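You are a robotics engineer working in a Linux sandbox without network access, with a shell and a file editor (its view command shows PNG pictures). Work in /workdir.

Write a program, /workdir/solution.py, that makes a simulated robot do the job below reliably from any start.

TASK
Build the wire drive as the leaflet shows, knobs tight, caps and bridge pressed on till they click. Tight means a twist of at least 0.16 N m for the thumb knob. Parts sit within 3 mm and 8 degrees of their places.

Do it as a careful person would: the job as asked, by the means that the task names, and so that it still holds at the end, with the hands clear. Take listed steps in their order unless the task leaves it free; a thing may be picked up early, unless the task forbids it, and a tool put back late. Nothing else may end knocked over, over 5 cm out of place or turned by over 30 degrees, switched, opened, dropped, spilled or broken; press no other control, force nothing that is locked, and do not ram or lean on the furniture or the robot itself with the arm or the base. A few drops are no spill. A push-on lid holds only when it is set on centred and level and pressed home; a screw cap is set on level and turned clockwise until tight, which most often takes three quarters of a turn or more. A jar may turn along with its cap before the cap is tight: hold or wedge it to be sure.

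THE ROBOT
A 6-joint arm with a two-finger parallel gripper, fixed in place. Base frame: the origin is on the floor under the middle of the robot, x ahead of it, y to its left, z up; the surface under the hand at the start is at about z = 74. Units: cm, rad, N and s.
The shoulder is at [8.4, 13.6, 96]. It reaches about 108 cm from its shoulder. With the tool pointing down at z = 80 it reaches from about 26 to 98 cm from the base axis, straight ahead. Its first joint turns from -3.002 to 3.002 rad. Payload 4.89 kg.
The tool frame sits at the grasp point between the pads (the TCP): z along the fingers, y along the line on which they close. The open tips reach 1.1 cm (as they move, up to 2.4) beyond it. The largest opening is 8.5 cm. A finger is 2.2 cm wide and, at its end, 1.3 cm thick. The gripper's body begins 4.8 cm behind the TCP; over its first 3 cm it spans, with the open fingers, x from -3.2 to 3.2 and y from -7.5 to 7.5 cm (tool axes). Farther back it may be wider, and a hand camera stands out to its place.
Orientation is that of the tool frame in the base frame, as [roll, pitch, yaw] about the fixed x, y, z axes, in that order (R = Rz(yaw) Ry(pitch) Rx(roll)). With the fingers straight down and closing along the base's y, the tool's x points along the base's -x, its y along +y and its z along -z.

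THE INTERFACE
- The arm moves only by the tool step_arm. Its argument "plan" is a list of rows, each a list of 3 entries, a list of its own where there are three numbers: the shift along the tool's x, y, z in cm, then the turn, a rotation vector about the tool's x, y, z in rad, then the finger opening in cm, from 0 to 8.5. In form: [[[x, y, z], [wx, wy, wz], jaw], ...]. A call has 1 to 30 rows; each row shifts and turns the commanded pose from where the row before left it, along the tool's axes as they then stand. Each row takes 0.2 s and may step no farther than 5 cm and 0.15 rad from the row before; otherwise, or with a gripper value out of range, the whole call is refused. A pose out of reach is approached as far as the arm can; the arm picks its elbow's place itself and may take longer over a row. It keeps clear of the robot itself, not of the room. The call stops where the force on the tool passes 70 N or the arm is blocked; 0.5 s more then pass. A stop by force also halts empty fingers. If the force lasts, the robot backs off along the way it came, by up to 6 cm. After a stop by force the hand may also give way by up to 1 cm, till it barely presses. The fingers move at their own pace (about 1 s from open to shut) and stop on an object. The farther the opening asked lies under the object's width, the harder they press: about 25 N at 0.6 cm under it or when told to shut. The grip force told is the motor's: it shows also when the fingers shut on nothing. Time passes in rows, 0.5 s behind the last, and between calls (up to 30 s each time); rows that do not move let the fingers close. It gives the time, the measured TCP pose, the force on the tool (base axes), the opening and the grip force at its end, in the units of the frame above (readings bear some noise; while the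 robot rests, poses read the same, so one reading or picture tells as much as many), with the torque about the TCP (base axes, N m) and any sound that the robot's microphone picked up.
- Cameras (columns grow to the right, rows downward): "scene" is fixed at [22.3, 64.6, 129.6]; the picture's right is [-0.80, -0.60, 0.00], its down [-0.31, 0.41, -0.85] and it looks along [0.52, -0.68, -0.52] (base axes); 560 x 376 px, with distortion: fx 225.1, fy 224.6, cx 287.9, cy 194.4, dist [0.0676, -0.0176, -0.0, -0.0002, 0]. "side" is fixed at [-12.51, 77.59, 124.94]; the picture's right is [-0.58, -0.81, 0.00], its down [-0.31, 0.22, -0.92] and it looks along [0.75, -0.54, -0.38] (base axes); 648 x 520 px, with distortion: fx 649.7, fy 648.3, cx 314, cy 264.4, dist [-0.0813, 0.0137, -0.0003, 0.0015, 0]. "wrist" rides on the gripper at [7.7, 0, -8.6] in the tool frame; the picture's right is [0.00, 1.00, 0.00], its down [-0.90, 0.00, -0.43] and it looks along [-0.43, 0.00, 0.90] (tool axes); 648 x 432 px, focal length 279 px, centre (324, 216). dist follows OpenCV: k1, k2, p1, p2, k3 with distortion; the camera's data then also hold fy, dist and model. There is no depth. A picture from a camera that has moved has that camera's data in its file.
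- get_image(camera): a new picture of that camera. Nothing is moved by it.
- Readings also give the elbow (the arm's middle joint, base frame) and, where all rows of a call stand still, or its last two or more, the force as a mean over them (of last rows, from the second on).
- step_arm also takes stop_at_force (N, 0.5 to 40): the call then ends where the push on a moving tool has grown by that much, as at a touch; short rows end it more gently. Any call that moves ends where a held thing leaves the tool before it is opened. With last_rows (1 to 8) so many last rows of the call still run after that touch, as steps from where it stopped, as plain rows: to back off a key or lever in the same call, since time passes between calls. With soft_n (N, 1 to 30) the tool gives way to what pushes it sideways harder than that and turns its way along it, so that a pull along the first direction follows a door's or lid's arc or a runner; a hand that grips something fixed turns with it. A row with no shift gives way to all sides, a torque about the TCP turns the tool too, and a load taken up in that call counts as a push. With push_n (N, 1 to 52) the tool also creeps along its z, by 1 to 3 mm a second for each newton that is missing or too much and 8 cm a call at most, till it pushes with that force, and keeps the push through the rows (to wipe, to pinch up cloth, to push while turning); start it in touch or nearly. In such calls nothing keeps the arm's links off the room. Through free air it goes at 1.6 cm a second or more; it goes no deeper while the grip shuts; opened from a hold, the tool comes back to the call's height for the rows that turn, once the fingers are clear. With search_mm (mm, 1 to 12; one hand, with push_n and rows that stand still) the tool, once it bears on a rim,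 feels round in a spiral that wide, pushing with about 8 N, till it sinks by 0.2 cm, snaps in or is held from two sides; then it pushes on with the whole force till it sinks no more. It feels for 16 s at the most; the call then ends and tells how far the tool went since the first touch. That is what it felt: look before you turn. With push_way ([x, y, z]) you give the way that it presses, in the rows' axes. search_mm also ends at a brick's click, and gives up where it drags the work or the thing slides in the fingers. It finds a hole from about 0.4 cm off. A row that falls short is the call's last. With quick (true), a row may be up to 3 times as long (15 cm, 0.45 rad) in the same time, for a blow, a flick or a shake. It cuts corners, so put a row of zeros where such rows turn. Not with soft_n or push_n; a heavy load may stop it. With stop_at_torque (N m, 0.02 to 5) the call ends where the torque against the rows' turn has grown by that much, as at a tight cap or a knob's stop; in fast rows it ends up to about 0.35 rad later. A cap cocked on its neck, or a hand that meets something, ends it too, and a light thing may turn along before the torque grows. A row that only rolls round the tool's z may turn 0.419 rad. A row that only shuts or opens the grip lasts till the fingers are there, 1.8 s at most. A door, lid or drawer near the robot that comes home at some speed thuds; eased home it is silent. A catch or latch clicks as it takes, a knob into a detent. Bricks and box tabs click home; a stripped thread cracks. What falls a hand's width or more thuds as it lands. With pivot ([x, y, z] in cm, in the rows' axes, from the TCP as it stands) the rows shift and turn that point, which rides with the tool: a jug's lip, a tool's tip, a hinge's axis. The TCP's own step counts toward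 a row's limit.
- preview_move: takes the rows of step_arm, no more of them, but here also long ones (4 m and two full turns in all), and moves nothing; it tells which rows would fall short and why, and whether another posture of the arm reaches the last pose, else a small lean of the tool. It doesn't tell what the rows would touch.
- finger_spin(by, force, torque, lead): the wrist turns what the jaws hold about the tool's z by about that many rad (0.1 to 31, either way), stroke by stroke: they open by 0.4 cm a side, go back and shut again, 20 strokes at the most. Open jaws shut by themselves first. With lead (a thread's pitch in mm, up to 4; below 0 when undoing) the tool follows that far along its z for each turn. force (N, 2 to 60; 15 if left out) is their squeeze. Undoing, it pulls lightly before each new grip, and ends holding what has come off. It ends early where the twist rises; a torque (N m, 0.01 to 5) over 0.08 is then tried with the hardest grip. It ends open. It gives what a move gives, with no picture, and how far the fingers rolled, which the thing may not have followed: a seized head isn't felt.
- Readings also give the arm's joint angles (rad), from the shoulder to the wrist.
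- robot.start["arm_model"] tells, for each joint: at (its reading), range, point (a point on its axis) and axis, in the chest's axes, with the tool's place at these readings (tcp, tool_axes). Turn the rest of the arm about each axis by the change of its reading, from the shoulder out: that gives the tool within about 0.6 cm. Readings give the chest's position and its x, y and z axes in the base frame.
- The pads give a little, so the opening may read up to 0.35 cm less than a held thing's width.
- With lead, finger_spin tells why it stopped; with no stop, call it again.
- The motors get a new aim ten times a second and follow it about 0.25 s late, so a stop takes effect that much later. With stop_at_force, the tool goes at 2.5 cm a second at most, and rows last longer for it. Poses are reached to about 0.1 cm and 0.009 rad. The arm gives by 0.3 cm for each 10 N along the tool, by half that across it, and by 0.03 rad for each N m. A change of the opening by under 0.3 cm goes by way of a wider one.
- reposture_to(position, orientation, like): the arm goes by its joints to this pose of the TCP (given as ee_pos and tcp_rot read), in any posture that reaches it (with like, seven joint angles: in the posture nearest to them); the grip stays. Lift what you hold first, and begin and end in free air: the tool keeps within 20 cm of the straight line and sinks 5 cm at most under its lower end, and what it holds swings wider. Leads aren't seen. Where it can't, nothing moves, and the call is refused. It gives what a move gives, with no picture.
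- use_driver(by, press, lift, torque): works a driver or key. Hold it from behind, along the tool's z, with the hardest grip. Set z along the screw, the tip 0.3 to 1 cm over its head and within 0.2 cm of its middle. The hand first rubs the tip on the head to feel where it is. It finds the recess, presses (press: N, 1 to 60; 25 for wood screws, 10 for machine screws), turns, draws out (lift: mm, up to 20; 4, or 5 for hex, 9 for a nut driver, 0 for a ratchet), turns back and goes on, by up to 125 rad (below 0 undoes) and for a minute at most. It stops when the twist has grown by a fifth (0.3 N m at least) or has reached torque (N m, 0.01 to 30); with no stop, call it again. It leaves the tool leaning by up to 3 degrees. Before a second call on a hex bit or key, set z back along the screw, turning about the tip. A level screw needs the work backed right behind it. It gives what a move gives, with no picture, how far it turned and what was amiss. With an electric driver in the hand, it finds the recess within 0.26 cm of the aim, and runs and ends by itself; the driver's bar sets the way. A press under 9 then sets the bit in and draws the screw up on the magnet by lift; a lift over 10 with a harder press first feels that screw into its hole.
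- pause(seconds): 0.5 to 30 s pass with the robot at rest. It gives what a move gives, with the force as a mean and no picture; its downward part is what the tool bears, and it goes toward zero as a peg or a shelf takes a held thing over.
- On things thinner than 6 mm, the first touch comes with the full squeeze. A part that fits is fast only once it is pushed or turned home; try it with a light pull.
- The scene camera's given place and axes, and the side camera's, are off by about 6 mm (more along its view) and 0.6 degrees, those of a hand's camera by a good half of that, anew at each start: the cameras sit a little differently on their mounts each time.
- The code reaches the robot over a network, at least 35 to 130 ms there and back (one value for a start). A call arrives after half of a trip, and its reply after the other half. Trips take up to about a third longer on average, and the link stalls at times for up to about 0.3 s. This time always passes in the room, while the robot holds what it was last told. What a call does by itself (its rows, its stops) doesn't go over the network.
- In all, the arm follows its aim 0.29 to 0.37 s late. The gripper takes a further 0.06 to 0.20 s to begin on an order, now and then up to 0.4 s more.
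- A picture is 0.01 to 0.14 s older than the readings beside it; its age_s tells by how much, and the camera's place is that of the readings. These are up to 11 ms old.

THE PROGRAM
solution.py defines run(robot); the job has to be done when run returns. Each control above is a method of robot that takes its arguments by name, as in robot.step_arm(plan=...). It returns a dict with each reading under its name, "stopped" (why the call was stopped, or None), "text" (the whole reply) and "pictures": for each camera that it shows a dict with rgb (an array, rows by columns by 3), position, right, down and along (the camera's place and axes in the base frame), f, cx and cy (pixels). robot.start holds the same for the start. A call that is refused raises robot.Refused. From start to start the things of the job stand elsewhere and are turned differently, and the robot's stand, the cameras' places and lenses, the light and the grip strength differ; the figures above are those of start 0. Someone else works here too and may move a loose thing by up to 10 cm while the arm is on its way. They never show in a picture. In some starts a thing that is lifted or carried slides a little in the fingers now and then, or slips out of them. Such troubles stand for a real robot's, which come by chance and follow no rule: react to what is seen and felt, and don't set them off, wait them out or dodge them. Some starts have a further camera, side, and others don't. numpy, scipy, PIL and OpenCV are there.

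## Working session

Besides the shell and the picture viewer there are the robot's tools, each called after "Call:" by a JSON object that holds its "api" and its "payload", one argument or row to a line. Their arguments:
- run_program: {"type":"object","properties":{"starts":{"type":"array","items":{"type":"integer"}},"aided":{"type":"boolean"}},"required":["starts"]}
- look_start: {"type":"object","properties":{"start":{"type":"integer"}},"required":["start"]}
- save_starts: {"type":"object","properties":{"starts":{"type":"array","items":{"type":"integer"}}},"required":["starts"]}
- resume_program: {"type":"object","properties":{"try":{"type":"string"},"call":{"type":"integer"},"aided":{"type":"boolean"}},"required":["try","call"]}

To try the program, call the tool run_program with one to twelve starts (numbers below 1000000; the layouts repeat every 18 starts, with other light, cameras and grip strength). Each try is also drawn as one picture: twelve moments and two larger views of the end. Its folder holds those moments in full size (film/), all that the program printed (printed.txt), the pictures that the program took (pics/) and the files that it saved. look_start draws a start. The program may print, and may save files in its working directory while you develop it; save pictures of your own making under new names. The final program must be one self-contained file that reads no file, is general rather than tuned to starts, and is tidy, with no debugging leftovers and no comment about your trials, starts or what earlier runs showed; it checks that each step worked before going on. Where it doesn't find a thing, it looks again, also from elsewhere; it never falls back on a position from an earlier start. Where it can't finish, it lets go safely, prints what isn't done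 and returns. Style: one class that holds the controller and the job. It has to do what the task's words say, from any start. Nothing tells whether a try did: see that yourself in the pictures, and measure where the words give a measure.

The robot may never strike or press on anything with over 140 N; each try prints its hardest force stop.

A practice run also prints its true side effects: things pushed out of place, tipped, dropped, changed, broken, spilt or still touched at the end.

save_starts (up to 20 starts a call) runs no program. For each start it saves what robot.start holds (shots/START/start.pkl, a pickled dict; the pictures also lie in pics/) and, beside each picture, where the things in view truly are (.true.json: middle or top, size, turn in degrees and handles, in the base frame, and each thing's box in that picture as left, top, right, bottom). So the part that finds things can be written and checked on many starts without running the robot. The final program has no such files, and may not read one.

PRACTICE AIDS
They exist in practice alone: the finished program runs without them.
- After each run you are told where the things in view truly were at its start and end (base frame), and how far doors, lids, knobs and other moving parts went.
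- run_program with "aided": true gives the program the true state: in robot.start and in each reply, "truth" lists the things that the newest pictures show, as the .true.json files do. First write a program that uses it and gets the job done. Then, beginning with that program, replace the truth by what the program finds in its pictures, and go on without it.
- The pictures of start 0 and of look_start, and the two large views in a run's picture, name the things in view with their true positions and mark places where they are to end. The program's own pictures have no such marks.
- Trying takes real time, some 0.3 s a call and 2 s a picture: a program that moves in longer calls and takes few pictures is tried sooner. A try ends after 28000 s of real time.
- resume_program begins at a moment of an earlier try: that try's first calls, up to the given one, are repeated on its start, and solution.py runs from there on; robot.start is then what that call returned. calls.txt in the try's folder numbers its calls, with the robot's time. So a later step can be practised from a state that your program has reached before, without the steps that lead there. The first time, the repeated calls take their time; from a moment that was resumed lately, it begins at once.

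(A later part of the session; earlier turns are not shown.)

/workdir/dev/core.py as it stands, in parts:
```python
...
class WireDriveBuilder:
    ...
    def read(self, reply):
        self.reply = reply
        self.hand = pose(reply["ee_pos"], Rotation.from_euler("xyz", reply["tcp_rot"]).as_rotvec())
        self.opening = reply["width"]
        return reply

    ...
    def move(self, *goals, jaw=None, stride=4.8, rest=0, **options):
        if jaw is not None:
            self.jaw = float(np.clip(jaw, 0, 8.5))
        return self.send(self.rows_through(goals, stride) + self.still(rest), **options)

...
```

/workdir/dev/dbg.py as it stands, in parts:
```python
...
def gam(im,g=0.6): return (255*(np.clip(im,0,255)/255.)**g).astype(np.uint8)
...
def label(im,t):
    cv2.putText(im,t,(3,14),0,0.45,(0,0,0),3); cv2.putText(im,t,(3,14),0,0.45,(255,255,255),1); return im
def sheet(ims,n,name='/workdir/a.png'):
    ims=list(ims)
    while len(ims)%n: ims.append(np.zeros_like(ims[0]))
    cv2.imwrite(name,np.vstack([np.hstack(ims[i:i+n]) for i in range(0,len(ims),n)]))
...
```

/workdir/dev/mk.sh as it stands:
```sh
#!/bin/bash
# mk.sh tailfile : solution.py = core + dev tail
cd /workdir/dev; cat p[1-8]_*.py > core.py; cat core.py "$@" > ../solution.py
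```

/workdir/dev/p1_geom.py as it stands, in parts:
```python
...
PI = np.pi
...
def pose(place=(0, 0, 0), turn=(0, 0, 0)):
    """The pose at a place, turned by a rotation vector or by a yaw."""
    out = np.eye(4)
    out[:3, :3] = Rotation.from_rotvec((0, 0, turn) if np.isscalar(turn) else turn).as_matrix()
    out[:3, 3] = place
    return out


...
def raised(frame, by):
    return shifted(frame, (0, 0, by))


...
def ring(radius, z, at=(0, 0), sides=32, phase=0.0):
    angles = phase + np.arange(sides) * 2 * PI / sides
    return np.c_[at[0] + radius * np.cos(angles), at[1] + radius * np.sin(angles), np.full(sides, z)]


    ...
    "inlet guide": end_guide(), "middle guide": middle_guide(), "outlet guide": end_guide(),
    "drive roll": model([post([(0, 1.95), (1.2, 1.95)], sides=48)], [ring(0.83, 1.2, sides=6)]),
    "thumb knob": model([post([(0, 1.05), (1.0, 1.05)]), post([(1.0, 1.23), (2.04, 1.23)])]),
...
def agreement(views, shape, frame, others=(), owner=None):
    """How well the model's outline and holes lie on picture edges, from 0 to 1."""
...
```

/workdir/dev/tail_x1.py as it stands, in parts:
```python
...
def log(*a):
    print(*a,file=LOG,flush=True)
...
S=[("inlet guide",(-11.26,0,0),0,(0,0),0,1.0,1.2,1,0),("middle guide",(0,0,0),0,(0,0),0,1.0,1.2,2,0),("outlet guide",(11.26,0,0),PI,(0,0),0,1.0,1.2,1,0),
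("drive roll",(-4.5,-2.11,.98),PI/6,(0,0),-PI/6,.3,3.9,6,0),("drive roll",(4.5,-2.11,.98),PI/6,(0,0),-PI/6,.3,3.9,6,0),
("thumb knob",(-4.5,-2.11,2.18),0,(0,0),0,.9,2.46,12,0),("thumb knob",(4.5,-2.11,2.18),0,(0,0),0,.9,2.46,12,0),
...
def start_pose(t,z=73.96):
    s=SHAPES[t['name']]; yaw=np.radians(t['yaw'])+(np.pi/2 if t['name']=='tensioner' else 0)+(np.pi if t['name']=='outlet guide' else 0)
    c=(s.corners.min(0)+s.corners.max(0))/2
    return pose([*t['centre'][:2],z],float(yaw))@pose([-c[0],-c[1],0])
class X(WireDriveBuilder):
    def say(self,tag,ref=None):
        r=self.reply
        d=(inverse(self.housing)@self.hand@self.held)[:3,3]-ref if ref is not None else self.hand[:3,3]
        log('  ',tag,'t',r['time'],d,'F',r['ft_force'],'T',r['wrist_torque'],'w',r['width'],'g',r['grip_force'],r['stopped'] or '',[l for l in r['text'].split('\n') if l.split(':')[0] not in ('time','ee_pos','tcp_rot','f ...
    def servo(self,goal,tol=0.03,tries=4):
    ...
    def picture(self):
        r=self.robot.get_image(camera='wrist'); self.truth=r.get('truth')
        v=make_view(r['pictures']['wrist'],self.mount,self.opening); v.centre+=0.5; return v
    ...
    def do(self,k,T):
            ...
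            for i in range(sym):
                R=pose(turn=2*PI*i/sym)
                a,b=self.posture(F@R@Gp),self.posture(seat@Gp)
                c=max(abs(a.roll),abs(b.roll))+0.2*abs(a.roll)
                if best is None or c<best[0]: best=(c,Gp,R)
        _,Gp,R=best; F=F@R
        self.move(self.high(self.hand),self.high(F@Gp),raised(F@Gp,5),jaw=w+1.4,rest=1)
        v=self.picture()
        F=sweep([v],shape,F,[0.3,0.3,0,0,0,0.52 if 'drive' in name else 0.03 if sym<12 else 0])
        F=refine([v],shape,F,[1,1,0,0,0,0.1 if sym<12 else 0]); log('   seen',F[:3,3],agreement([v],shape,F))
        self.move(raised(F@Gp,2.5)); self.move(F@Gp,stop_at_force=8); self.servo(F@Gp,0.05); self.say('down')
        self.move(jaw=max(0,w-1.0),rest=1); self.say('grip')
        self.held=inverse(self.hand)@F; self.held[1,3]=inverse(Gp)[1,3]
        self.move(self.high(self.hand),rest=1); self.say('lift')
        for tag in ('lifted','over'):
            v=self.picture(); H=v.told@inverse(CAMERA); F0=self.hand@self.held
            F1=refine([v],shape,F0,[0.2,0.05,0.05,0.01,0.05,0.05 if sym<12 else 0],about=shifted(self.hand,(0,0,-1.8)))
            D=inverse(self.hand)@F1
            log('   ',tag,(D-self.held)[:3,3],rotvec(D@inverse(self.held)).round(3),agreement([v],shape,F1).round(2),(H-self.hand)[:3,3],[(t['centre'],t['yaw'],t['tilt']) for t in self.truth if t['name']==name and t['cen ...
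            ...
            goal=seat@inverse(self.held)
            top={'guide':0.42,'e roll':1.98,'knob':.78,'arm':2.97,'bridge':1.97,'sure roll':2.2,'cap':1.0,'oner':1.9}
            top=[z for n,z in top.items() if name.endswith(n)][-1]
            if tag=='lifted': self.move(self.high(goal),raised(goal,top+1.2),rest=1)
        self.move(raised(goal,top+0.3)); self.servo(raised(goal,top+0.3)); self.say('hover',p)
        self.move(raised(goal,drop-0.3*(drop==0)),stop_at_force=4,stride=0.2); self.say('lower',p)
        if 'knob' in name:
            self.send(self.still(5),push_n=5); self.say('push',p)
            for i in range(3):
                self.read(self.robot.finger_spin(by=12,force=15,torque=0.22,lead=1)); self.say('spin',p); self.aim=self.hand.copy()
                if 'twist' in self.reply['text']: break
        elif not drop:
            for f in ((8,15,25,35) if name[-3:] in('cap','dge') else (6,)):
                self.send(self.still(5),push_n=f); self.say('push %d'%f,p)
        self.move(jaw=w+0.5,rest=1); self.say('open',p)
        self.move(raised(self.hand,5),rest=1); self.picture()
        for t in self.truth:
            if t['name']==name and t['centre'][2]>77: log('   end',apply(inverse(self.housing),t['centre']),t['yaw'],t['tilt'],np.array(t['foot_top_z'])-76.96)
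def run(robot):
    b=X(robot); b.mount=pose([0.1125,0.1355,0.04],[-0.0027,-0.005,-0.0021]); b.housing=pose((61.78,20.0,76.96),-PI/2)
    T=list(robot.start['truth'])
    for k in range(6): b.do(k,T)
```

```bash
cd /workdir; cat runs/007_start18/log.txt | cut -c1-330
```

```text
0 inlet guide
   seen [73.47 54.59 73.96] 0.8812552323863374
   servo 3 [0.02 0.02 0.02]
   down t 10.4 [73.49 54.61 77.42] F [-0.1, -0.2, -0.3] T [0.0, -0.01, 0.0] w 2.63 g 0.1  []
   grip t 11.8 [73.49 54.62 77.41] F [-0.1, -0.6, 0.6] T [-0.03, -0.01, 0.01] w 1.2 g 21.1  ['mean force: [-0.17, 0.04, 0.03]']
   lift t 13.3 [73.44 54.74 87.4 ] F [0.5, -0.2, 0.2] T [0.0, 0.0, -0.01] w 1.2 g 20.7  []
    lifted [ 0.01 -0.01  0.01] [ 0.    0.02 -0.  ] 0.86 [ 0.01 -0.03  0.  ] [([74.4, 53.9, 85.3], -42.0, 0)] [74.43 53.87 85.22]
    over [0.02 0.04 0.  ] [-0. -0. -0.] 0.92 [ 0.01 -0.03 -0.01] [([62.0, 29.8, 80.1], -90.0, 1)] [62.01 29.77 79.98]
   servo 1 [-0.01  0.02  0.01]
   hover t 18.1 [-0.03 -0.01  0.73] F [0.5, -0.8, -0.2] T [0.01, -0.01, 0.04] w 1.2 g 20.1  []
   lower t 20.0 [ 0.09 -0.08  0.01] F [0.3, -0.8, 0.6] T [0.01, -0.01, -0.03] w 1.2 g 20.4 stopped in row 6: the force on the tool changed by as much as was asked; the commanded pose now lies on the row's line, as far along as the tool got ["stopped in row 6: the force on the tool changed by as much as was asked; the commanded p
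   push 6 t 21.8 [ 0.07 -0.06 -0.  ] F [-1.2, -0.6, 4.0] T [0.03, 0.02, -0.01] w 1.2 g 20.1  ['mean force: [-0.8, -0.41, 4.79]']
   open t 23.3 [ 0.08 -0.06 -0.  ] F [0.3, 0.4, -0.4] T [-0.02, 0.02, 0.0] w 1.73 g 0.0  ['mean force: [-0.08, -0.02, 0.44]']
   end [-9.9  -0.08  1.34] -90.0 0 [0.04 2.64]
1 middle guide
   seen [63.32  2.71 73.96] 0.8043561830458367
   servo 3 [-0.01 -0.02 -0.08]
   down t 34.3 [63.31  2.69 77.32] F [0.4, -0.2, 0.0] T [-0.03, -0.01, 0.02] w 2.57 g 0.1  []
   grip t 35.6 [63.31  2.69 77.32] F [0.9, 0.0, -0.5] T [-0.01, 0.01, 0.0] w 1.2 g 21.2  ['mean force: [0.04, -0.05, -0.28]']
   lift t 37.2 [63.23  2.77 87.44] F [-0.3, 0.0, -0.2] T [-0.02, -0.01, 0.0] w 1.2 g 21.0  []
    lifted [0.   0.01 0.01] [ 0.   -0.    0.01] 0.84 [ 0.02 -0.03 -0.  ] [([63.2, 2.8, 85.4], -35.0, 0)] [63.23  2.77 85.37]
    over [ 0.03 -0.03  0.02] [ 0. -0. -0.] 0.92 [ 0.05 -0.01 -0.02] [([61.9, 19.7, 80.0], 90.0, 0)] [61.94 19.63 79.94]
   servo 3 [0.08 0.04 0.07]
   hover t 46.6 [-0.03  0.08  0.79] F [-0.2, 0.4, 0.0] T [0.03, -0.02, -0.01] w 1.2 g 21.7  []
   lower t 48.6 [ 0.08 -0.01 -0.02] F [-0.7, 0.2, 0.0] T [0.02, 0.03, -0.05] w 1.2 g 21.6 stopped in row 6: the force on the tool changed by as much as was asked; the commanded pose now lies on the row's line, as far along as the tool got ["stopped in row 6: the force on the tool changed by as much as was asked; the commanded po
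   push 6 t 50.4 [ 0.07 -0.01 -0.03] F [-0.7, -0.6, 4.8] T [-0.01, 0.06, 0.0] w 1.2 g 21.5  ['mean force: [-1.79, 1.82, 5.26]']
   open t 52.6 [ 0.07 -0.01 -0.03] F [0.5, 0.0, 1.0] T [-0.01, 0.0, 0.02] w 1.73 g 0.1  ['mean force: [-0.17, 0.09, 0.16]']
   end [ 0.   -0.08  1.34] 90.0 0 [0.04 2.64]
2 outlet guide
   seen [73.05 19.67 73.96] 0.4220380441769664
   servo 3 [ 0.17 -0.29  1.18]
   down t 65.6 [73.22 19.38 78.58] F [1.3, 4.5, 1.9] T [0.03, -0.01, 0.03] w 3.5 g 0.1 stopped in row 1: the force on the tool passed its limit at 72 N (the readings are from after the stop); the commanded pose is now the measured one ['stops so far: 2, the hardest at 78 N', 'stopped in row 1: the force on the tool passed its li
   grip t 67.1 [73.19 19.3  78.68] F [0.6, 1.5, 0.3] T [0.05, -0.02, 0.01] w 0.08 g 0.0  ['mean force: [0.42, 1.31, 0.78]', 'stops so far: 2, the hardest at 78 N']
   lift t 68.5 [73.3  19.28 87.52] F [-0.2, 1.1, -0.2] T [0.02, 0.04, 0.01] w 0.08 g 0.0  ['stops so far: 2, the hardest at 78 N']
    lifted [ 0.03  0.01 -0.  ] [-0.    0.    0.01] 0.27 [ 0.04 -0.    0.  ] [] [74.27 18.89 84.11]
    over [-0.05  0.01  0.02] [-0.   -0.03 -0.01] 0.47 [ 0.04  0.   -0.01] [] [61.66 10.33 80.02]
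   servo 3 [-0.03 -0.07 -0.02]
   hover t 77.5 [ 0.07 -0.03  0.7 ] F [0.0, -0.2, -0.9] T [0.0, 0.02, 0.0] w 0.08 g 0.1  ['stops so far: 2, the hardest at 78 N']
   lower t 79.5 [ 0.03  0.12 -0.31] F [-0.1, 0.0, 0.0] T [0.0, -0.03, 0.03] w 0.08 g 0.0  ['stops so far: 2, the hardest at 78 N']
   push 6 t 81.2 [ 0.06  0.1  -1.42] F [0.3, -0.1, 0.9] T [0.01, 0.02, 0.0] w 0.08 g 0.0  ['mean force: [-0.01, -0.03, -0.13]', 'stops so far: 2, the hardest at 78 N']
   open t 82.6 [ 0.06  0.1  -1.42] F [-0.2, 0.4, 0.1] T [0.01, -0.04, -0.03] w 1.72 g 0.0  ['mean force: [0.07, -0.05, 0.1]', 'stops so far: 2, the hardest at 78 N']
3 drive roll
   seen [ 47.53 -12.11  73.96] 0.7549507449442864
   servo 3 [0.01 0.02 0.06]
   down t 95.6 [ 47.54 -12.09  76.59] F [-0.1, 0.4, 0.2] T [0.02, -0.02, -0.02] w 5.33 g 0.0  ['stops so far: 2, the hardest at 78 N']
   grip t 97.0 [ 47.54 -12.09  76.6 ] F [0.2, 0.0, 0.8] T [-0.06, 0.04, 0.0] w 3.9 g 23.4  ['mean force: [-0.2, 0.15, 0.22]', 'stops so far: 2, the hardest at 78 N']
   lift t 98.5 [ 47.67 -12.24  87.54] F [0.0, -0.5, -0.5] T [0.04, -0.03, -0.05] w 3.9 g 23.7  ['stops so far: 2, the hardest at 78 N']
    lifted [ 0.01 -0.01  0.01] [ 0.   -0.02  0.  ] 0.68 [ 0.01 -0.05 -0.  ] [([47.7, -12.3, 85.5], 169.0, 0)] [ 47.64 -12.24  85.49]
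    over [ 0.   -0.    0.01] [-0.    0.02 -0.  ] 0.66 [ 0.02  0.01 -0.  ] [([59.7, 24.5, 81.6], -60.0, 1)] [59.7  24.45 81.57]
   servo 3 [0.01 0.   0.01]
   hover t 108.0 [-0.01  0.01  2.29] F [0.3, 0.1, -1.0] T [0.02, 0.02, 0.02] w 3.9 g 23.8  ['stops so far: 2, the hardest at 78 N']
   lower t 110.5 [0.01 0.   0.92] F [0.7, 0.3, 0.7] T [-0.01, 0.01, -0.03] w 3.9 g 23.8 stopped in row 10: the force on the tool changed by as much as was asked; the commanded pose now lies on the row's line, as far along as the tool got ['stops so far: 2, the hardest at 78 N', "stopped in row 10: the force on the tool changed b
   push 6 t 112.3 [0.01 0.01 0.92] F [-1.4, -0.8, 4.7] T [-0.02, 0.03, -0.03] w 3.9 g 23.4  ['mean force: [-0.89, -0.21, 3.95]', 'stops so far: 2, the hardest at 78 N']
   open t 114.1 [0.01 0.   0.92] F [0.7, 0.3, -0.3] T [-0.03, -0.01, -0.02] w 4.36 g 0.1  ['mean force: [0.05, -0.01, 0.3]', 'stops so far: 2, the hardest at 78 N']
   end [-4.5  -2.18  2.54] -60.0 0 [1.94 3.14]
4 drive roll
   seen [44.73 41.54 73.96] 0.7386903299707841
   servo 3 [-0.02 -0.02  0.01]
   down t 123.8 [44.71 41.52 76.54] F [-0.5, 0.7, -0.3] T [-0.01, -0.02, 0.03] w 5.29 g 0.1  ['stops so far: 2, the hardest at 78 N']
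   grip t 125.2 [44.7  41.53 76.55] F [-0.5, 0.0, -0.1] T [0.02, -0.01, -0.01] w 4.0 g 25.0  ['mean force: [-0.09, 0.03, 0.45]', 'stops so far: 2, the hardest at 78 N']
   lift t 126.7 [44.58 41.52 87.51] F [0.3, 0.3, -0.3] T [-0.01, -0.04, 0.01] w 4.0 g 25.5  ['stops so far: 2, the hardest at 78 N']
    lifted [ 0.   -0.01  0.  ] [ 0.    0.04 -0.01] 0.8 [0.05 0.01 0.  ] [([44.6, 41.5, 85.6], -28.0, 0), ([59.6, 24.5, 79.5], -60.0, 0)] [44.61 41.56 85.52]
    over [0.02 0.   0.  ] [ 0. -0. -0.] 0.73 [ 0.02 -0.    0.01] [([59.6, 15.8, 81.6], -6.0, 2), ([59.6, 24.5, 79.5], -60.0, 0)] [59.63 15.79 81.54]
   servo 3 [ 0.1   0.01 -0.04]
   hover t 134.2 [-0.02  0.1   2.24] F [0.5, -0.2, -0.7] T [-0.05, -0.03, 0.01] w 4.0 g 25.1  ['stops so far: 2, the hardest at 78 N']
   lower t 136.7 [0.04 0.03 0.98] F [-1.9, -1.0, 0.1] T [-0.03, 0.0, 0.0] w 4.0 g 25.0 stopped in row 9: the force on the tool changed by as much as was asked; the commanded pose now lies on the row's line, as far along as the tool got ['stops so far: 2, the hardest at 78 N', "stopped in row 9: the force on the tool changed by a
   push 6 t 138.4 [0.04 0.05 0.98] F [-3.5, -1.0, 5.9] T [-0.07, 0.21, 0.05] w 4.0 g 24.9  ['mean force: [-3.99, -0.92, 4.86]', 'stops so far: 2, the hardest at 78 N']
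   open t 140.7 [0.04 0.04 0.98] F [0.6, -0.5, 0.0] T [0.0, 0.01, 0.0] w 4.38 g 0.0  ['mean force: [0.11, -0.1, -0.19]', 'stops so far: 2, the hardest at 78 N']
   end [ 4.5  -2.08  2.54] -6.0 2 [1.84 3.24]
   end [-4.5  -2.18  2.54] -60.0 0 [1.94 3.14]
5 thumb knob
   seen [56.26 -7.5  73.96] 0.865989328479576
   servo 3 [-0.08 -0.04 -0.01]
   down t 153.6 [56.18 -7.54 77.25] F [0.1, 0.9, -0.1] T [-0.02, -0.01, 0.03] w 3.88 g 0.0  ['stops so far: 2, the hardest at 78 N']
   grip t 155.0 [56.18 -7.54 77.25] F [0.5, -0.1, 0.6] T [0.02, -0.01, -0.01] w 2.49 g 22.6  ['mean force: [-0.05, 0.01, -0.02]', 'stops so far: 2, the hardest at 78 N']
   lift t 156.5 [55.95 -7.64 87.6 ] F [-0.5, 0.5, -0.2] T [0.01, -0.02, 0.03] w 2.49 g 22.1  ['stops so far: 2, the hardest at 78 N']
    lifted [-0.04  0.    0.01] [ 0.   -0.01  0.  ] 0.73 [ 0.02 -0.03 -0.01] [([56.0, -7.7, 85.4], 23.0, 0)] [56.   -7.67 85.32]
    over [0.08 0.   0.01] [-0.    0.04  0.  ] 0.65 [ 0.02  0.01 -0.03] [([60.0, 24.5, 82.1], 150.0, 1)] [60.   24.53 81.95]
   servo 3 [ 0.02  0.04 -0.03]
   hover t 165.8 [-0.05  0.02  1.05] F [-0.3, 0.5, 0.0] T [0.0, -0.03, 0.01] w 2.49 g 22.6  ['stops so far: 2, the hardest at 78 N']
   lower t 167.1 [-0.   -0.04  0.93] F [1.1, 0.2, -0.2] T [-0.02, -0.02, -0.06] w 2.49 g 22.7 stopped in row 4: the force on the tool changed by as much as was asked; the commanded pose now lies on the row's line, as far along as the tool got ['stops so far: 2, the hardest at 78 N', "stopped in row 4: the force on the tool chang
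   push t 168.9 [-0.05 -0.05  0.91] F [-1.5, -1.8, 5.4] T [-0.03, 0.01, 0.02] w 2.49 g 22.8  ['mean force: [-0.71, -0.54, 4.43]', 'stops so far: 2, the hardest at 78 N']
   spin t 213.3 [-0.01 -0.02  0.56] F [0.9, 0.1, 0.3] T [0.0, -0.02, 0.0] w 3.73 g 0.1  ['mean force: [-0.21, -0.11, -0.15]', 'stops so far: 2, the hardest at 78 N', 'fingers rolled: 12.008', 'strokes: 5']
   spin t 266.9 [-0.05 -0.04  0.6 ] F [-0.8, -0.7, 0.5] T [-0.03, -0.01, -0.01] w 3.73 g 0.1  ['mean force: [-0.03, -0.01, 0.08]', 'stops so far: 2, the hardest at 78 N', 'fingers rolled: 12.008', 'strokes: 5']
   spin t 322.8 [-0.07  0.    0.66] F [-0.6, 0.0, 0.9] T [-0.02, 0.04, 0.0] w 3.65 g 0.1  ['mean force: [-0.08, -0.1, -0.17]', 'stops so far: 2, the hardest at 78 N', 'fingers rolled: 12.008', 'strokes: 6']
   open t 324.1 [-0.06  0.    0.66] F [0.5, 0.6, 0.2] T [0.02, 0.0, -0.01] w 2.96 g 0.1  ['mean force: [0.21, 0.12, -0.02]', 'stops so far: 2, the hardest at 78 N']
   end [-4.5  -2.08  3.34] -109.0 0 [2.24 4.34]
```

```bash
cd /workdir; ls runs/007_start18/pics | grep png | tr '\n' ' '; python3 -c "
import cv2,numpy as np,glob,sys
sys.path.insert(0,'dev')
from dbg import *
fs=sorted(glob.glob('runs/007_start18/pics/*_wrist.png'))[1:]
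ims=[label(cv2.resize(gam(cv2.imread(fs[k]))[110:290,204:444],None,fx=2,fy=2,interpolation=cv2.INTER_CUBIC),fs[k][-13:]) for k in (2,7,12,13,14,15,16,18,19)]
sheet(ims,3)"
```

```text
000_scene.png 000_side.png 000_wrist.png 002_wrist.png 012_wrist.png 014_wrist.png 023_wrist.png 025_wrist.png 036_wrist.png 039_wrist.png 051_wrist.png 053_wrist.png 064_wrist.png 067_wrist.png 078_wrist.png 081_wrist.png 091_wrist.png 094_wrist.png 105_wrist.png 108_wrist.png 117_wrist.png 119_wrist.png 131_wrist.png 133_wrist.png 143_wrist.png 146_wrist.png 162_wrist.png 
```

View /workdir/a.png

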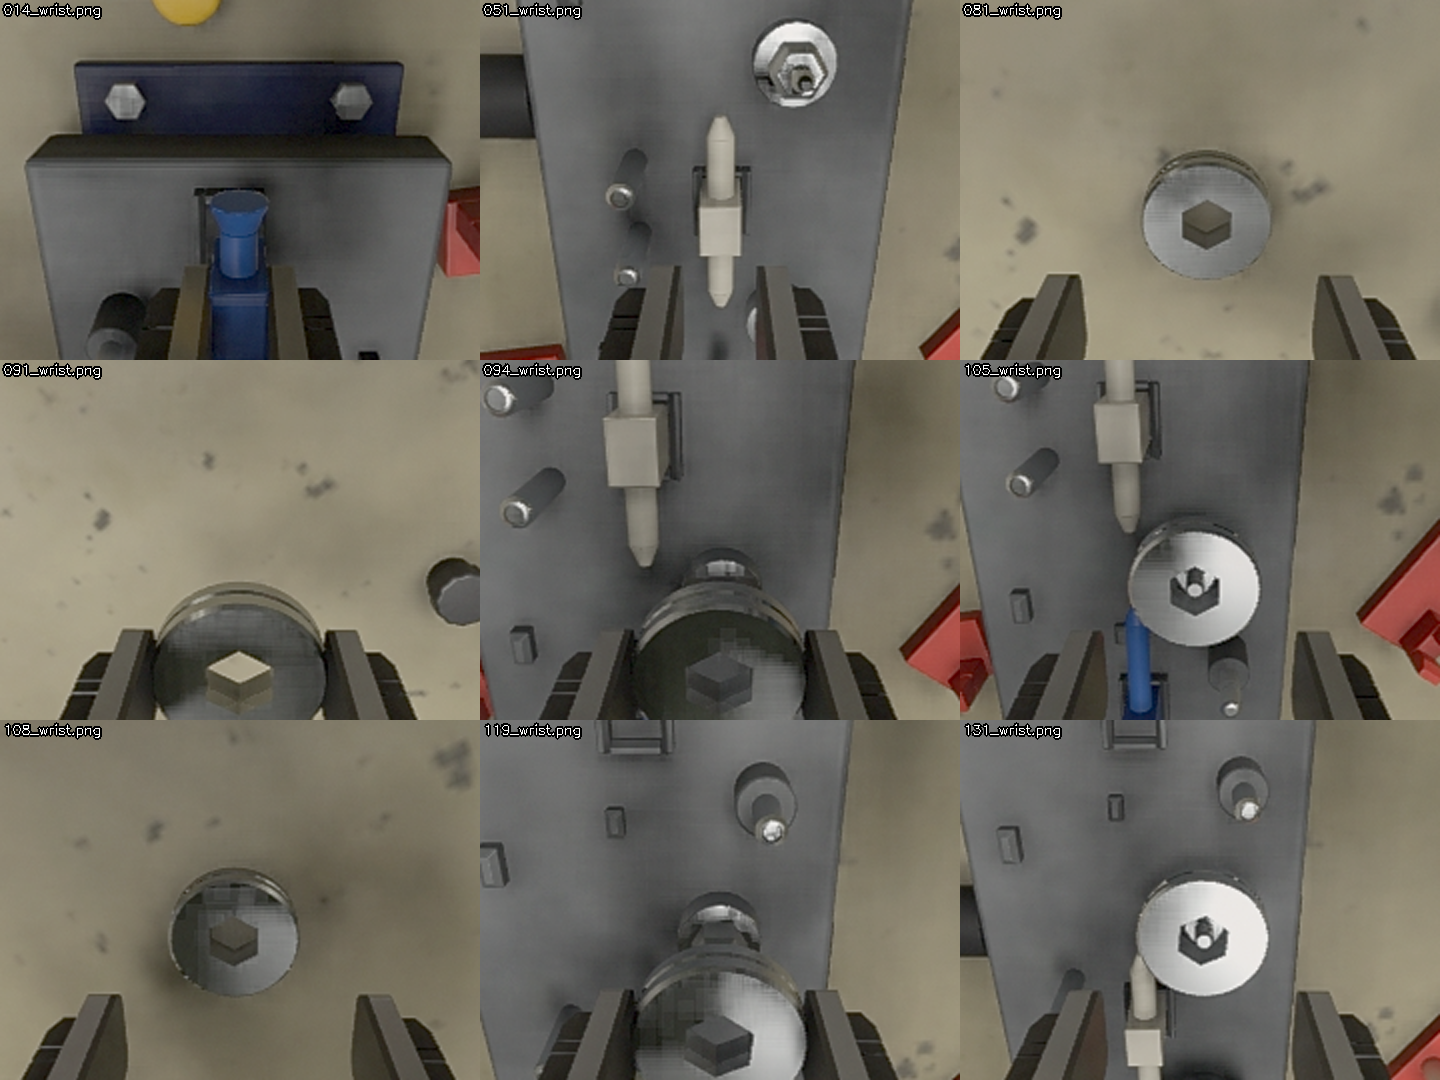

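```bash
cd /workdir/dev; python3 - <<'EOF'
s=open('p1_geom.py').read()
s=s.replace("[ring(0.83, 1.2, sides=6)]","[ring(0.83, 1.2, sides=6, phase=PI / 6)]")
open('p1_geom.py','w').write(s)
s=open('tail_x1.py').read()
s=s.replace("+(np.pi if t['name']=='outlet guide' else 0)","")
s=s.replace('.98),PI/6,(0,0),-PI/6,.3','.98),0,(0,0),0,.3')
s=s.replace("0.52 if 'drive' in name else 0.03 if sym<12 else 0","0.03 if sym<12 else 0")
s=s.replace("        self.move(raised(F@Gp,2.5));","        if 'drive' in name: log('   hex',np.array([agreement([v],shape,F@pose(turn=a),owner=1) for a in np.radians(np.arange(-30,30,5.))]))\n        self.move(raised(F@Gp,2.5));")
s=s.replace("r['stopped'] or ''","(r['stopped'] or '')[:75]").replace("'chest axes') and not l.startswith('joints allow')","'chest axes','stops so far') and not l.startswith(('joints allow','stopped in'))")
s=s.replace("for k in range(6): b.do(k,T)","for k in range(16): b.do(k,T)")
s=s.replace("""            for i in range(3):
                self.read(self.robot.finger_spin(by=12,force=15,torque=0.22,lead=1)); self.say('spin',p); self.aim=self.hand.copy()
                if 'twist' in self.reply['text']: break""","""            for i in range(8):
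                self.read(self.robot.finger_spin(by=6.3,force=15,torque=0.22,lead=1)); self.say('spin',p); self.aim=self.hand.copy()
                self.picture(); log('     ',[(t['centre'],t['yaw'],t['tilt']) for t in self.truth if t['name']==name and t['centre'][2]>78])
                if self.reply['fingers rolled']<6: break""")
open('tail_x1.py','w').write(s)
EOF
./mk.sh tail_x1.py
```

```text
(no output)
```

Call:
{"api": "run_program", "payload": {
  "starts": [18],
  "aided": true
}}

```text
start 18: the program crashed; ended at 819 s after 382 calls; force stops 0; side effects: none; picture: runs/008_start18/film.png
truly, at the start (base frame, cm): inlet guide middle [74.4, 53.7, 75.3], turned -41.0 degrees; middle guide middle [63.3, 2.7, 75.3], turned -35.0 degrees; outlet guide middle [74.5, 19.0, 75.3], turned 164.0 degrees; drive roll middle [44.7, 41.6, 74.6], turned -28.0 degrees; left red arm middle [73.4, 30.6, 75.7], turned 8.0 degrees; pressure roll middle [63.2, 52.4, 74.6], turned -133.0 degrees; tensioner middle [58.0, 45.1, 74.9], turned 90.0 degrees; drive roll middle [47.5, -12.1, 74.6], turned 169.0 degrees; right red arm middle [49.1, 25.4, 75.7], turned 57.0 degrees; pressure roll middle [76.8, -6.3, 74.6], turned 83.0 degrees; tensioner middle [70.7, -20.9, 74.9], turned 161.0 degrees; thumb knob middle [85.1, 47.3, 75.0], turned -97.0 degrees; yellow cap middle [60.6, 37.6, 74.6], turned -60.0 degrees; thumb knob middle [56.3, -7.5, 75.0], turned 23.0 degrees; yellow cap middle [58.6, -2.8, 74.6], turned -95.0 degrees; green bridge middle [78.2, 43.1, 74.8], turned -159.0 degrees
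truly, at the end (base frame, cm): inlet guide middle [60.3, 30.0, 78.1], turned -91.0 degrees; middle guide middle [61.7, 20.0, 78.3], turned 90.0 degrees; outlet guide middle [61.7, 10.1, 78.3], turned 89.0 degrees; drive roll middle [59.7, 15.5, 78.6], turned 33.0 degrees; left red arm middle [64.0, 24.9, 79.0], turned -85.0 degrees; pressure roll middle [63.8, 15.5, 77.6], turned -121.0 degrees; tensioner middle [64.3, 28.5, 80.0], turned -91.0 degrees; drive roll middle [48.6, -6.2, 74.6], turned 169.0 degrees; right red arm middle [49.6, 25.2, 75.7], turned 54.0 degrees; pressure roll middle [74.0, 26.6, 74.6], turned 13.0 degrees; tensioner middle [69.3, -7.4, 74.9], turned -147.0 degrees; thumb knob middle [59.7, 15.5, 80.2], turned -45.0 degrees; yellow cap middle [64.0, 15.6, 78.8], turned -31.0 degrees; thumb knob middle [59.7, 24.5, 80.2], turned 153.0 degrees; yellow cap middle [63.7, 24.3, 80.2], turned -120.0 degrees; green bridge middle [64.5, 20.0, 79.7], turned 90.0 degrees
Traceback (most recent call last):
  File "solution.py", line 602, in run
    for k in range(16): b.do(k,T)
                        ~~~~^^^^^
  File "solution.py", line 578, in do
    log('   ',tag,(D-self.held)[:3,3],rotvec(D@inverse(self.held)).round(3),agreement([v],shape,F1).round(2),(H-self.hand)[:3,3],[(t['centre'],t['yaw'],t['tilt']) for t in self.truth if t['name']==name and t['centre'][2]>78],apply(F1,(shape.corners.min(0)+shape.corners.max(0))/2))
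                                                                            ^^^^^^^^^^^^^^^^^^^^^^^^^^^^^
AttributeError: 'float' object has no attribute 'round'
```

```bash
cd /workdir; cat runs/008_start18/log.txt | grep -v -e servo -e ' down ' -e ' lift ' -e ' open ' | sed -e 's/stopped in row \([0-9]*\): the force on the tool changed.*\[\]/TOUCH \1/' -e "s/F \[[^]]*\] T/T/" -e 's/mean force: //' | tail -n +26| cut -c1-230
```

```text
   push 6 t 82.8 [ 0.02 -0.09  0.29] T [0.03, 0.01, -0.05] w 1.2 g 22.3  ['[0.63, 2.66, 4.01]']
   end [ 9.9  -0.08  1.34] 89.0 0 [0.04 2.64]
3 drive roll
   seen [ 47.49 -12.16  73.96] 0.8512513242476885
   hex [0.54 0.54 0.65 0.72 0.77 0.84 0.85 0.8  0.72 0.7  0.61 0.56]
   grip t 97.8 [ 47.51 -12.13  76.47] T [-0.02, -0.01, -0.03] w 4.01 g 24.8  ['[-0.32, 0.0, 0.11]']
    lifted [-0.01  0.   -0.  ] [-0. -0.  0.] 0.03 [ 0.01 -0.03  0.01] [] [ 47.48 -11.79  85.75]
    over [-0.01 -0.   -0.  ] [-0. -0.  0.] 0.04 [ 0.01 -0.05  0.01] [] [ 47.5  -11.76  85.74]
   hover t 105.5 [-0.01  0.02  2.28] T [0.02, 0.01, 0.02] w 2.93 g 0.1  []
   lower t 108.8 [ 0.14  0.21 -0.36] T [0.02, -0.01, 0.0] w 2.93 g 0.1  []
   push 6 t 110.6 [ 0.15  0.24 -1.11] T [0.01, 0.03, 0.02] w 2.93 g 0.4  ['[-0.73, -0.4, 3.05]']
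4 drive roll
   seen [44.7  41.55 73.96] 0.8225813350190536
   hex [0.57 0.56 0.69 0.72 0.73 0.84 0.92 0.84 0.77 0.69 0.63 0.62]
   grip t 124.7 [44.69 41.58 76.53] T [0.03, -0.01, 0.02] w 4.02 g 25.0  ['[0.09, 0.13, 0.4]']
    lifted [ 0.04 -0.    0.  ] [-0.    0.04 -0.  ] 0.81 [ 0.03  0.01 -0.02] [([44.7, 41.4, 85.5], -28.0, 0)] [44.68 41.41 85.4 ]
    over [ 0.08 -0.01  0.  ] [ 0.    0.01 -0.01] 0.79 [ 0.03 -0.01  0.01] [([59.2, 15.7, 81.5], 34.0, 2)] [59.25 15.61 81.48]
   hover t 134.2 [-0.03  0.03  2.28] T [0.05, 0.0, -0.02] w 3.96 g 24.5  []
   lower t 136.7 [ 0.07 -0.    0.9 ] T [-0.04, -0.01, 0.01] w 3.96 g 24.6 TOUCH 10
   push 6 t 138.5 [ 0.08 -0.03  0.35] T [-0.13, -0.08, 0.03] w 3.96 g 24.4  ['[1.74, -2.1, 0.32]']
   end [ 4.5  -2.08  1.64] 33.0 0 [1.04 2.24]
5 thumb knob
   seen [56.26 -7.49 73.96] 0.8722880495225729
   grip t 154.0 [56.17 -7.53 77.31] T [0.01, 0.04, 0.0] w 2.49 g 22.1  ['[0.01, 0.14, 0.04]']
    lifted [-0.05  0.04  0.02] [-0.   -0.02 -0.  ] 0.76 [ 0.05 -0.   -0.  ] [([56.3, -7.7, 85.2], 23.0, 0)] [56.31 -7.71 85.12]
    over [ 0.06 -0.02  0.02] [ 0.    0.04 -0.  ] 0.72 [ 0.01 -0.   -0.01] [([59.5, 24.4, 82.1], 150.0, 1)] [59.45 24.43 82.03]
   hover t 164.8 [-0.05  0.12  1.12] T [0.02, 0.02, -0.03] w 2.49 g 22.1  []
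   lower t 166.4 [-0.05 -0.05  0.58] T [-0.05, 0.01, -0.02] w 2.49 g 21.9 TOUCH 6
   push t 168.2 [-0.05 -0.05  0.58] T [-0.1, 0.07, 0.01] w 2.49 g 21.9  ['[-0.53, -2.99, 4.14]']
   spin t 188.8 [-0.02 -0.02  0.54] T [0.0, 0.01, 0.01] w 3.75 g 0.0  ['[0.16, -0.01, 0.03]', 'fingers rolled: 6.301', 'strokes: 3']
      [([59.7, 24.5, 80.7], 150.0, 0)]
   spin t 218.5 [-0.04  0.02  0.54] T [0.02, 0.01, 0.03] w 3.75 g 0.1  ['[-0.16, 0.07, 0.08]', 'fingers rolled: 6.301', 'strokes: 3']
      [([59.7, 24.5, 80.6], 150.0, 0)]
   spin t 248.1 [-0.03  0.04  0.56] T [-0.05, -0.03, -0.02] w 3.75 g 0.1  ['[0.14, -0.11, -0.02]', 'fingers rolled: 6.301', 'strokes: 3']
      [([59.6, 24.5, 80.5], 149.0, 0)]
   spin t 277.4 [-0.03  0.07  0.58] T [-0.01, 0.0, 0.01] w 3.66 g 0.1  ['[0.07, 0.01, 0.02]', 'fingers rolled: 6.301', 'strokes: 3']
      [([59.6, 24.5, 80.4], 148.0, 0)]
   spin t 306.7 [-0.11  0.09  0.62] T [0.01, -0.04, -0.03] w 3.66 g 0.0  ['[-0.1, -0.39, -0.14]', 'fingers rolled: 6.301', 'strokes: 3']
      [([59.6, 24.5, 80.3], 148.0, 0)]
   spin t 343.5 [-0.    0.12  0.81] T [0.01, 0.01, 0.0] w 3.64 g 0.0 the twist at the wrist rose to the torque asked for ['[0.04, 0.2, -0.02]', 'fingers rolled: 5.463', 'strokes: 4', 'stopped: the twist at the wrist rose to the to
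      [([59.7, 24.5, 80.2], 153.0, 0)]
   end [-4.5  -2.08  3.24] 153.0 0 [2.24 4.34]
6 thumb knob
   seen [85.13 47.31 73.96] 0.8900550780681736
   grip t 356.3 [85.17 47.3  77.28] T [0.0, 0.0, -0.03] w 2.49 g 22.9  ['[0.16, 0.05, 0.2]']
    lifted [0.02 0.   0.01] [0.   0.02 0.  ] 0.71 [ 0.01 -0.01  0.02] [([84.9, 47.3, 80.9], -97.0, 0), ([59.7, 24.5, 80.2], 153.0, 0)] [84.9  47.29 80.79]
    over [-0.01 -0.03  0.01] [ 0.    0.01 -0.  ] 0.68 [0.04 0.01 0.02] [([59.4, 15.6, 82.0], -30.0, 1), ([59.7, 24.5, 80.2], 153.0, 0)] [59.37 15.59 81.93]
   hover t 365.6 [0.1  0.01 1.13] T [0.02, 0.02, -0.01] w 2.49 g 22.8  []
   lower t 367.3 [-0.02 -0.01  0.62] T [0.01, -0.03, 0.0] w 2.49 g 22.7 TOUCH 6
   push t 369.1 [-0.02 -0.    0.62] T [0.13, 0.26, 0.01] w 2.49 g 22.3  ['[-3.3, 5.11, 4.46]']
   spin t 389.3 [-0.08 -0.05  0.48] T [0.0, 0.04, 0.0] w 3.79 g 0.1  ['[-0.09, -0.04, -0.1]', 'fingers rolled: 6.301', 'strokes: 3']
      [([59.7, 15.5, 80.7], -28.0, 0), ([59.7, 24.5, 80.2], 153.0, 0)]
   spin t 418.9 [-0.07 -0.04  0.49] T [-0.01, -0.01, 0.0] w 3.7 g 0.0  ['[-0.25, 0.03, 0.04]', 'fingers rolled: 6.301', 'strokes: 3']
      [([59.7, 15.5, 80.6], -29.0, 0), ([59.7, 24.5, 80.2], 153.0, 0)]
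   spin t 450.4 [-0.07 -0.04  0.49] T [0.01, 0.02, -0.02] w 3.7 g 0.1  ['[-0.12, -0.11, 0.15]', 'fingers rolled: 6.301', 'strokes: 3']
      [([59.7, 15.5, 80.5], -29.0, 0), ([59.7, 24.5, 80.2], 153.0, 0)]
   spin t 480.0 [-0.03 -0.01  0.51] T [-0.01, -0.01, -0.01] w 3.7 g 0.0  ['[-0.37, -0.03, -0.13]', 'fingers rolled: 6.301', 'strokes: 3']
      [([59.7, 15.5, 80.4], -30.0, 0), ([59.7, 24.5, 80.2], 153.0, 0)]
   spin t 510.2 [-0.08  0.    0.59] T [-0.01, 0.03, 0.01] w 3.67 g 0.0  ['[0.13, -0.07, 0.06]', 'fingers rolled: 6.301', 'strokes: 3']
      [([59.6, 15.5, 80.3], -31.0, 0), ([59.7, 24.5, 80.2], 153.0, 0)]
   spin t 539.0 [-0.    0.02  0.67] T [-0.01, -0.03, 0.02] w 3.64 g 0.0  ['[0.14, -0.17, 0.04]', 'fingers rolled: 6.301', 'strokes: 3']
      [([59.7, 15.5, 80.2], -31.0, 0), ([59.7, 24.5, 80.2], 153.0, 0)]
   spin t 551.6 [-0.03  0.03  0.69] T [-0.01, -0.02, 0.02] w 3.58 g 0.1 the twist at the wrist rose to the torque asked for ['[-0.01, 0.16, 0.03]', 'fingers rolled: 0.122', 'strokes: 2', 'stopped: the twist at the wrist rose to th
      [([59.7, 15.5, 80.2], -45.0, 0), ([59.7, 24.5, 80.2], 153.0, 0)]
   end [ 4.5  -2.08  3.24] -45.0 0 [2.24 4.34]
   end [-4.5  -2.08  3.24] 153.0 0 [2.24 4.34]
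7 left red arm
   seen [77.06 31.43 73.96] 0.9016360934147969
   grip t 570.1 [74.01 30.21 77.75] T [-0.04, 0.04, -0.01] w 1.01 g 24.6  ['[-0.05, 0.14, 0.27]']
    lifted [-0.04 -0.    0.06] [-0.01  0.   -0.  ] 0.86 [ 0.01 -0.    0.  ] [([73.5, 30.4, 85.4], 8.0, 0)] [73.54 30.47 85.28]
    over [ 0.   -0.02  0.  ] [ 0. -0.  0.] 0.81 [ 0.01 -0.02 -0.  ] [([64.0, 25.1, 82.9], -90.0, 0)] [64.07 25.09 82.86]
   hover t 580.5 [-0.02 -0.07  3.32] T [-0.02, 0.0, -0.02] w 1.01 g 24.7  []
   lower t 582.1 [0.05 0.1  2.8 ] T [0.02, 0.0, 0.01] w 1.01 g 25.2 TOUCH 6
   push 6 t 583.9 [0.03 0.08 2.07] T [0.05, 0.05, 0.03] w 1.01 g 24.1  ['[0.14, 1.65, -0.03]']
   end [-4.9   2.22  2.14] -86.0 4 [0.24 3.94]
8 right red arm
   seen [46.91 22.42 73.96] 0.8944627519843833
   grip t 600.4 [49.22 24.73 77.71] T [0.0, -0.02, 0.0] w 1.01 g 25.1  ['[0.06, -0.22, -0.06]']
    lifted [ 0.01 -0.    0.  ] [0. 0. 0.] 0.03 [0.   0.03 0.01] [] [49.13 25.26 85.45]
    over [-0.08 -0.01  0.  ] [0.   0.   0.01] 0.13 [ 0.03 -0.04  0.01] [] [64.08 14.93 82.69]
   hover t 612.3 [-0.05 -0.    3.34] T [0.0, 0.02, 0.01] w 0.01 g 19.6  []
   lower t 616.8 [ 0.01  0.04 -0.24] T [0.03, -0.01, 0.01] w 0.01 g 19.7  []
   push 6 t 618.6 [-0.01  0.05 -1.24] T [0.07, -0.03, 0.03] w 0.01 g 20.2  ['[0.05, 0.03, 0.31]']
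9 green bridge
   seen [78.26 43.07 73.96] 0.9265858684307468
   grip t 633.7 [78.21 43.07 76.5 ] T [-0.01, 0.0, -0.03] w 4.23 g 23.2  ['[-0.01, -0.1, -0.02]']
    lifted [0.03 0.01 0.01] [-0.    0.05 -0.  ] 0.75 [ 0.03  0.   -0.01] [([78.2, 43.1, 85.9], -159.0, 0)] [78.18 43.08 85.89]
    over [ 0.06 -0.    0.01] [ 0.    0.04 -0.01] 0.68 [ 0.01  0.01 -0.  ] [([64.5, 20.2, 82.1], 90.0, 3)] [64.51 20.16 81.99]
   hover t 644.5 [0.03 0.01 2.28] T [0.03, -0.03, 0.03] w 4.23 g 23.2  []
   lower t 645.9 [-0.04  0.02  1.99] T [0.01, 0.05, 0.01] w 4.23 g 23.4 TOUCH 4
   push 8 t 647.6 [-0.04  0.01  1.88] T [-0.04, 0.12, -0.01] w 4.23 g 23.0  ['[-4.77, -0.08, 6.39]']
   push 15 t 649.4 [ 0.01 -0.07  0.82] T [-0.08, 0.42, 0.02] w 4.23 g 23.8  ['[-8.07, -0.31, 3.81]', 'heard: snap']
   push 25 t 651.2 [-0.02  0.06  0.73] T [-0.04, 0.22, 0.03] w 4.23 g 23.8  ['[-13.84, -0.56, 19.12]']
   push 35 t 652.9 [-0.02  0.34  0.05] T [0.06, 0.2, 0.06] w 4.23 g 22.5  ['[-10.56, -1.37, 24.71]']
   end [0.   2.72 2.74] 90.0 0 [1.84 3.54]
10 pressure roll
   seen [76.75 -6.29 73.96] 0.9617546799497354
   grip t 665.3 [76.75 -6.3  76.61] T [0.02, 0.0, 0.01] w 3.87 g 24.5  ['[0.01, -0.14, 0.08]']
    lifted [-0.01  0.01  0.03] [ 0.    0.01 -0.  ] 0.92 [ 0.   -0.01 -0.01] [([76.6, -6.5, 85.6], 83.0, 0)] [76.6  -6.45 85.56]
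    over [-0.02  0.02  0.  ] [ 0.   -0.01  0.  ] 0.94 [ 0.03 -0.   -0.01] [([64.2, 24.3, 81.9], 60.0, 0)] [64.2  24.28 81.86]
   hover t 674.3 [-0.01  0.09  2.44] T [0.0, 0.06, 0.01] w 3.87 g 24.4  []
   lower t 675.4 [-0.01  0.1   2.44] T [0.03, 0.01, 0.01] w 3.87 g 24.4 TOUCH 3
11 pressure roll
   seen [63.18 52.36 73.96] 0.9398371729288717
   grip t 690.3 [63.13 52.39 76.55] T [-0.01, 0.01, -0.01] w 3.95 g 23.7  ['[0.1, -0.37, 0.24]']
    lifted [-0.02 -0.01  0.03] [-0.    0.01  0.  ] 0.86 [ 0.03 -0.01 -0.03] [([63.6, 52.3, 85.6], -133.0, 0)] [63.55 52.33 85.56]
    over [-0.01 -0.    0.01] [-0. -0.  0.] 0.93 [ 0.03 -0.01 -0.02] [([63.8, 15.3, 81.9], -120.0, 0)] [63.86 15.34 81.84]
   hover t 699.5 [-0.   -0.06  2.49] T [-0.01, -0.03, -0.01] w 3.95 g 23.4  []
   lower t 701.8 [-0.   -0.01  1.03] T [-0.01, -0.01, 0.0] w 3.95 g 23.1  []
   end [4.5  1.92 0.64] -121.0 0 [0.04 1.24]
12 yellow cap
   seen [58.66 -2.77 73.96] 0.8691029836059613
   grip t 715.9 [58.72 -2.79 76.79] T [-0.01, -0.01, 0.03] w 1.87 g 22.6  ['[-0.06, -0.21, -0.04]']
    lifted [-0.02 -0.   -0.02] [-0. -0. -0.] 0.96 [ 0.01 -0.02  0.  ] [([58.6, -2.7, 85.3], -94.0, 0)] [58.65 -2.68 85.25]
    over [-0.01  0.01 -0.01] [-0. -0.  0.] 0.87 [ 0.03 -0.02 -0.01] [([63.8, 24.6, 82.2], -119.0, 0)] [63.8  24.56 82.19]
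   hover t 724.7 [ 0.03 -0.05  1.23] T [0.01, 0.04, -0.01] w 1.87 g 22.8  []
   lower t 726.5 [ 0.16 -0.15  0.46] T [-0.1, 0.07, 0.0] w 1.87 g 23.0 stopped in row 6: the force on the tool changed by as much as was asked; th ['heard: snap']
   push 8 t 728.2 [ 0.2  -0.15  0.42] T [-0.13, 0.08, 0.03] w 1.87 g 22.5  ['[-0.42, -5.01, 5.87]']
   push 15 t 730.0 [ 0.19 -0.09  0.33] T [-0.14, 0.08, 0.06] w 1.87 g 22.9  ['[-1.31, -6.54, 12.44]']
   push 25 t 731.7 [ 0.17 -0.12 -0.27] T [-0.14, 0.16, 0.08] w 1.87 g 22.8  ['[-3.99, -6.2, 18.99]']
   push 35 t 733.5 [ 0.13 -0.12 -1.24] T [-0.04, 0.19, 0.04] w 1.83 g 21.9  ['[-5.74, -5.65, 24.12]']
   end [-4.3   1.92  3.24] -120.0 4 [2.54 3.94]
13 yellow cap
   seen [60.62 37.58 73.96] 0.8759285884637428
   grip t 748.8 [60.8  37.2  77.01] T [-0.41, -0.1, 0.07] w 1.86 g 23.0  ['[1.83, -0.79, 12.17]']
    lifted [ 0.03 -0.   -0.01] [-0. -0. -0.] 0.97 [ 0.03 -0.   -0.01] [([60.6, 37.3, 84.7], -61.0, 1), ([63.7, 24.3, 80.2], -120.0, 5)] [60.67 37.29 84.63]
    over [ 0.03 -0.   -0.01] [0.   0.01 0.  ] 0.96 [ 0.03  0.01 -0.01] [([63.6, 15.3, 82.1], -32.0, 0), ([63.7, 24.3, 80.2], -120.0, 5)] [63.62 15.24 82.04]
   hover t 754.6 [-0.02  0.    1.3 ] T [-0.01, 0.01, -0.01] w 1.86 g 22.8  []
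   lower t 757.1 [-0.06  0.07 -0.4 ] T [-0.02, -0.04, -0.02] w 1.86 g 22.8  []
   push 8 t 758.9 [-0.05  0.11 -0.98] T [0.02, 0.06, 0.01] w 1.86 g 23.0  ['[-0.79, 0.05, 5.71]']
   push 15 t 760.6 [-0.05  0.12 -0.98] T [-0.01, 0.07, -0.02] w 1.86 g 22.7  ['[-2.65, -0.02, 13.52]']
   push 25 t 762.4 [-0.07  0.13 -1.36] T [0.01, 0.08, -0.05] w 1.86 g 23.6  ['[-3.84, 0.45, 19.14]']
   push 35 t 764.1 [-0.09  0.11 -1.56] T [-0.01, 0.42, -0.05] w 1.86 g 23.6  ['[-5.73, 0.28, 31.45]']
   end [4.4  2.22 1.84] -31.0 0 [1.24 2.54]
   end [-4.3   1.92  3.24] -120.0 5 [2.54 3.94]
14 tensioner
   seen [63.66 45.08 73.96] 0.697492568330643
   grip t 777.1 [63.65 45.11 76.79] T [-0.03, 0.0, 0.01] w 1.67 g 24.9  ['[0.05, -0.02, 0.08]']
    lifted [-0.    0.    0.03] [ 0.  0. -0.] 0.74 [ 0.01 -0.03 -0.03] [([57.8, 45.1, 85.6], 90.0, 0)] [57.64 45.12 85.5 ]
    over [0.   0.01 0.03] [-0. -0. -0.] 0.71 [ 0.01  0.01 -0.01] [([64.4, 28.4, 82.7], -90.0, 0)] [64.54 28.34 82.56]
   hover t 789.5 [-0.08  0.04  2.14] T [-0.01, -0.01, -0.02] w 1.67 g 24.9  []
   lower t 791.0 [-0.02  0.1   1.68] T [-0.02, -0.02, 0.01] w 1.67 g 24.9 TOUCH 5
   push 6 t 792.8 [-0.01  0.07  1.09] T [-0.04, -0.09, 0.07] w 1.67 g 24.7  ['[3.35, -0.77, 0.61]']
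   end [-8.5   2.52  3.04] -91.0 3 [1.74 4.34]
15 tensioner
   seen [ 72.62 -15.36  73.96] 0.8183489709455263
   grip t 814.4 [ 72.58 -15.39  76.9 ] T [-0.05, -0.01, 0.03] w 1.69 g 24.7  ['[0.27, -0.01, 0.42]']
    lifted [-0.04  0.03  0.01] [-0.   -0.02 -0.  ] 0.82 [ 0.03 -0.02  0.01] [([64.3, 28.5, 80.0], -91.0, 3), ([70.8, -20.9, 85.4], 161.0, 0)] [ 70.87 -20.82  85.48]
```

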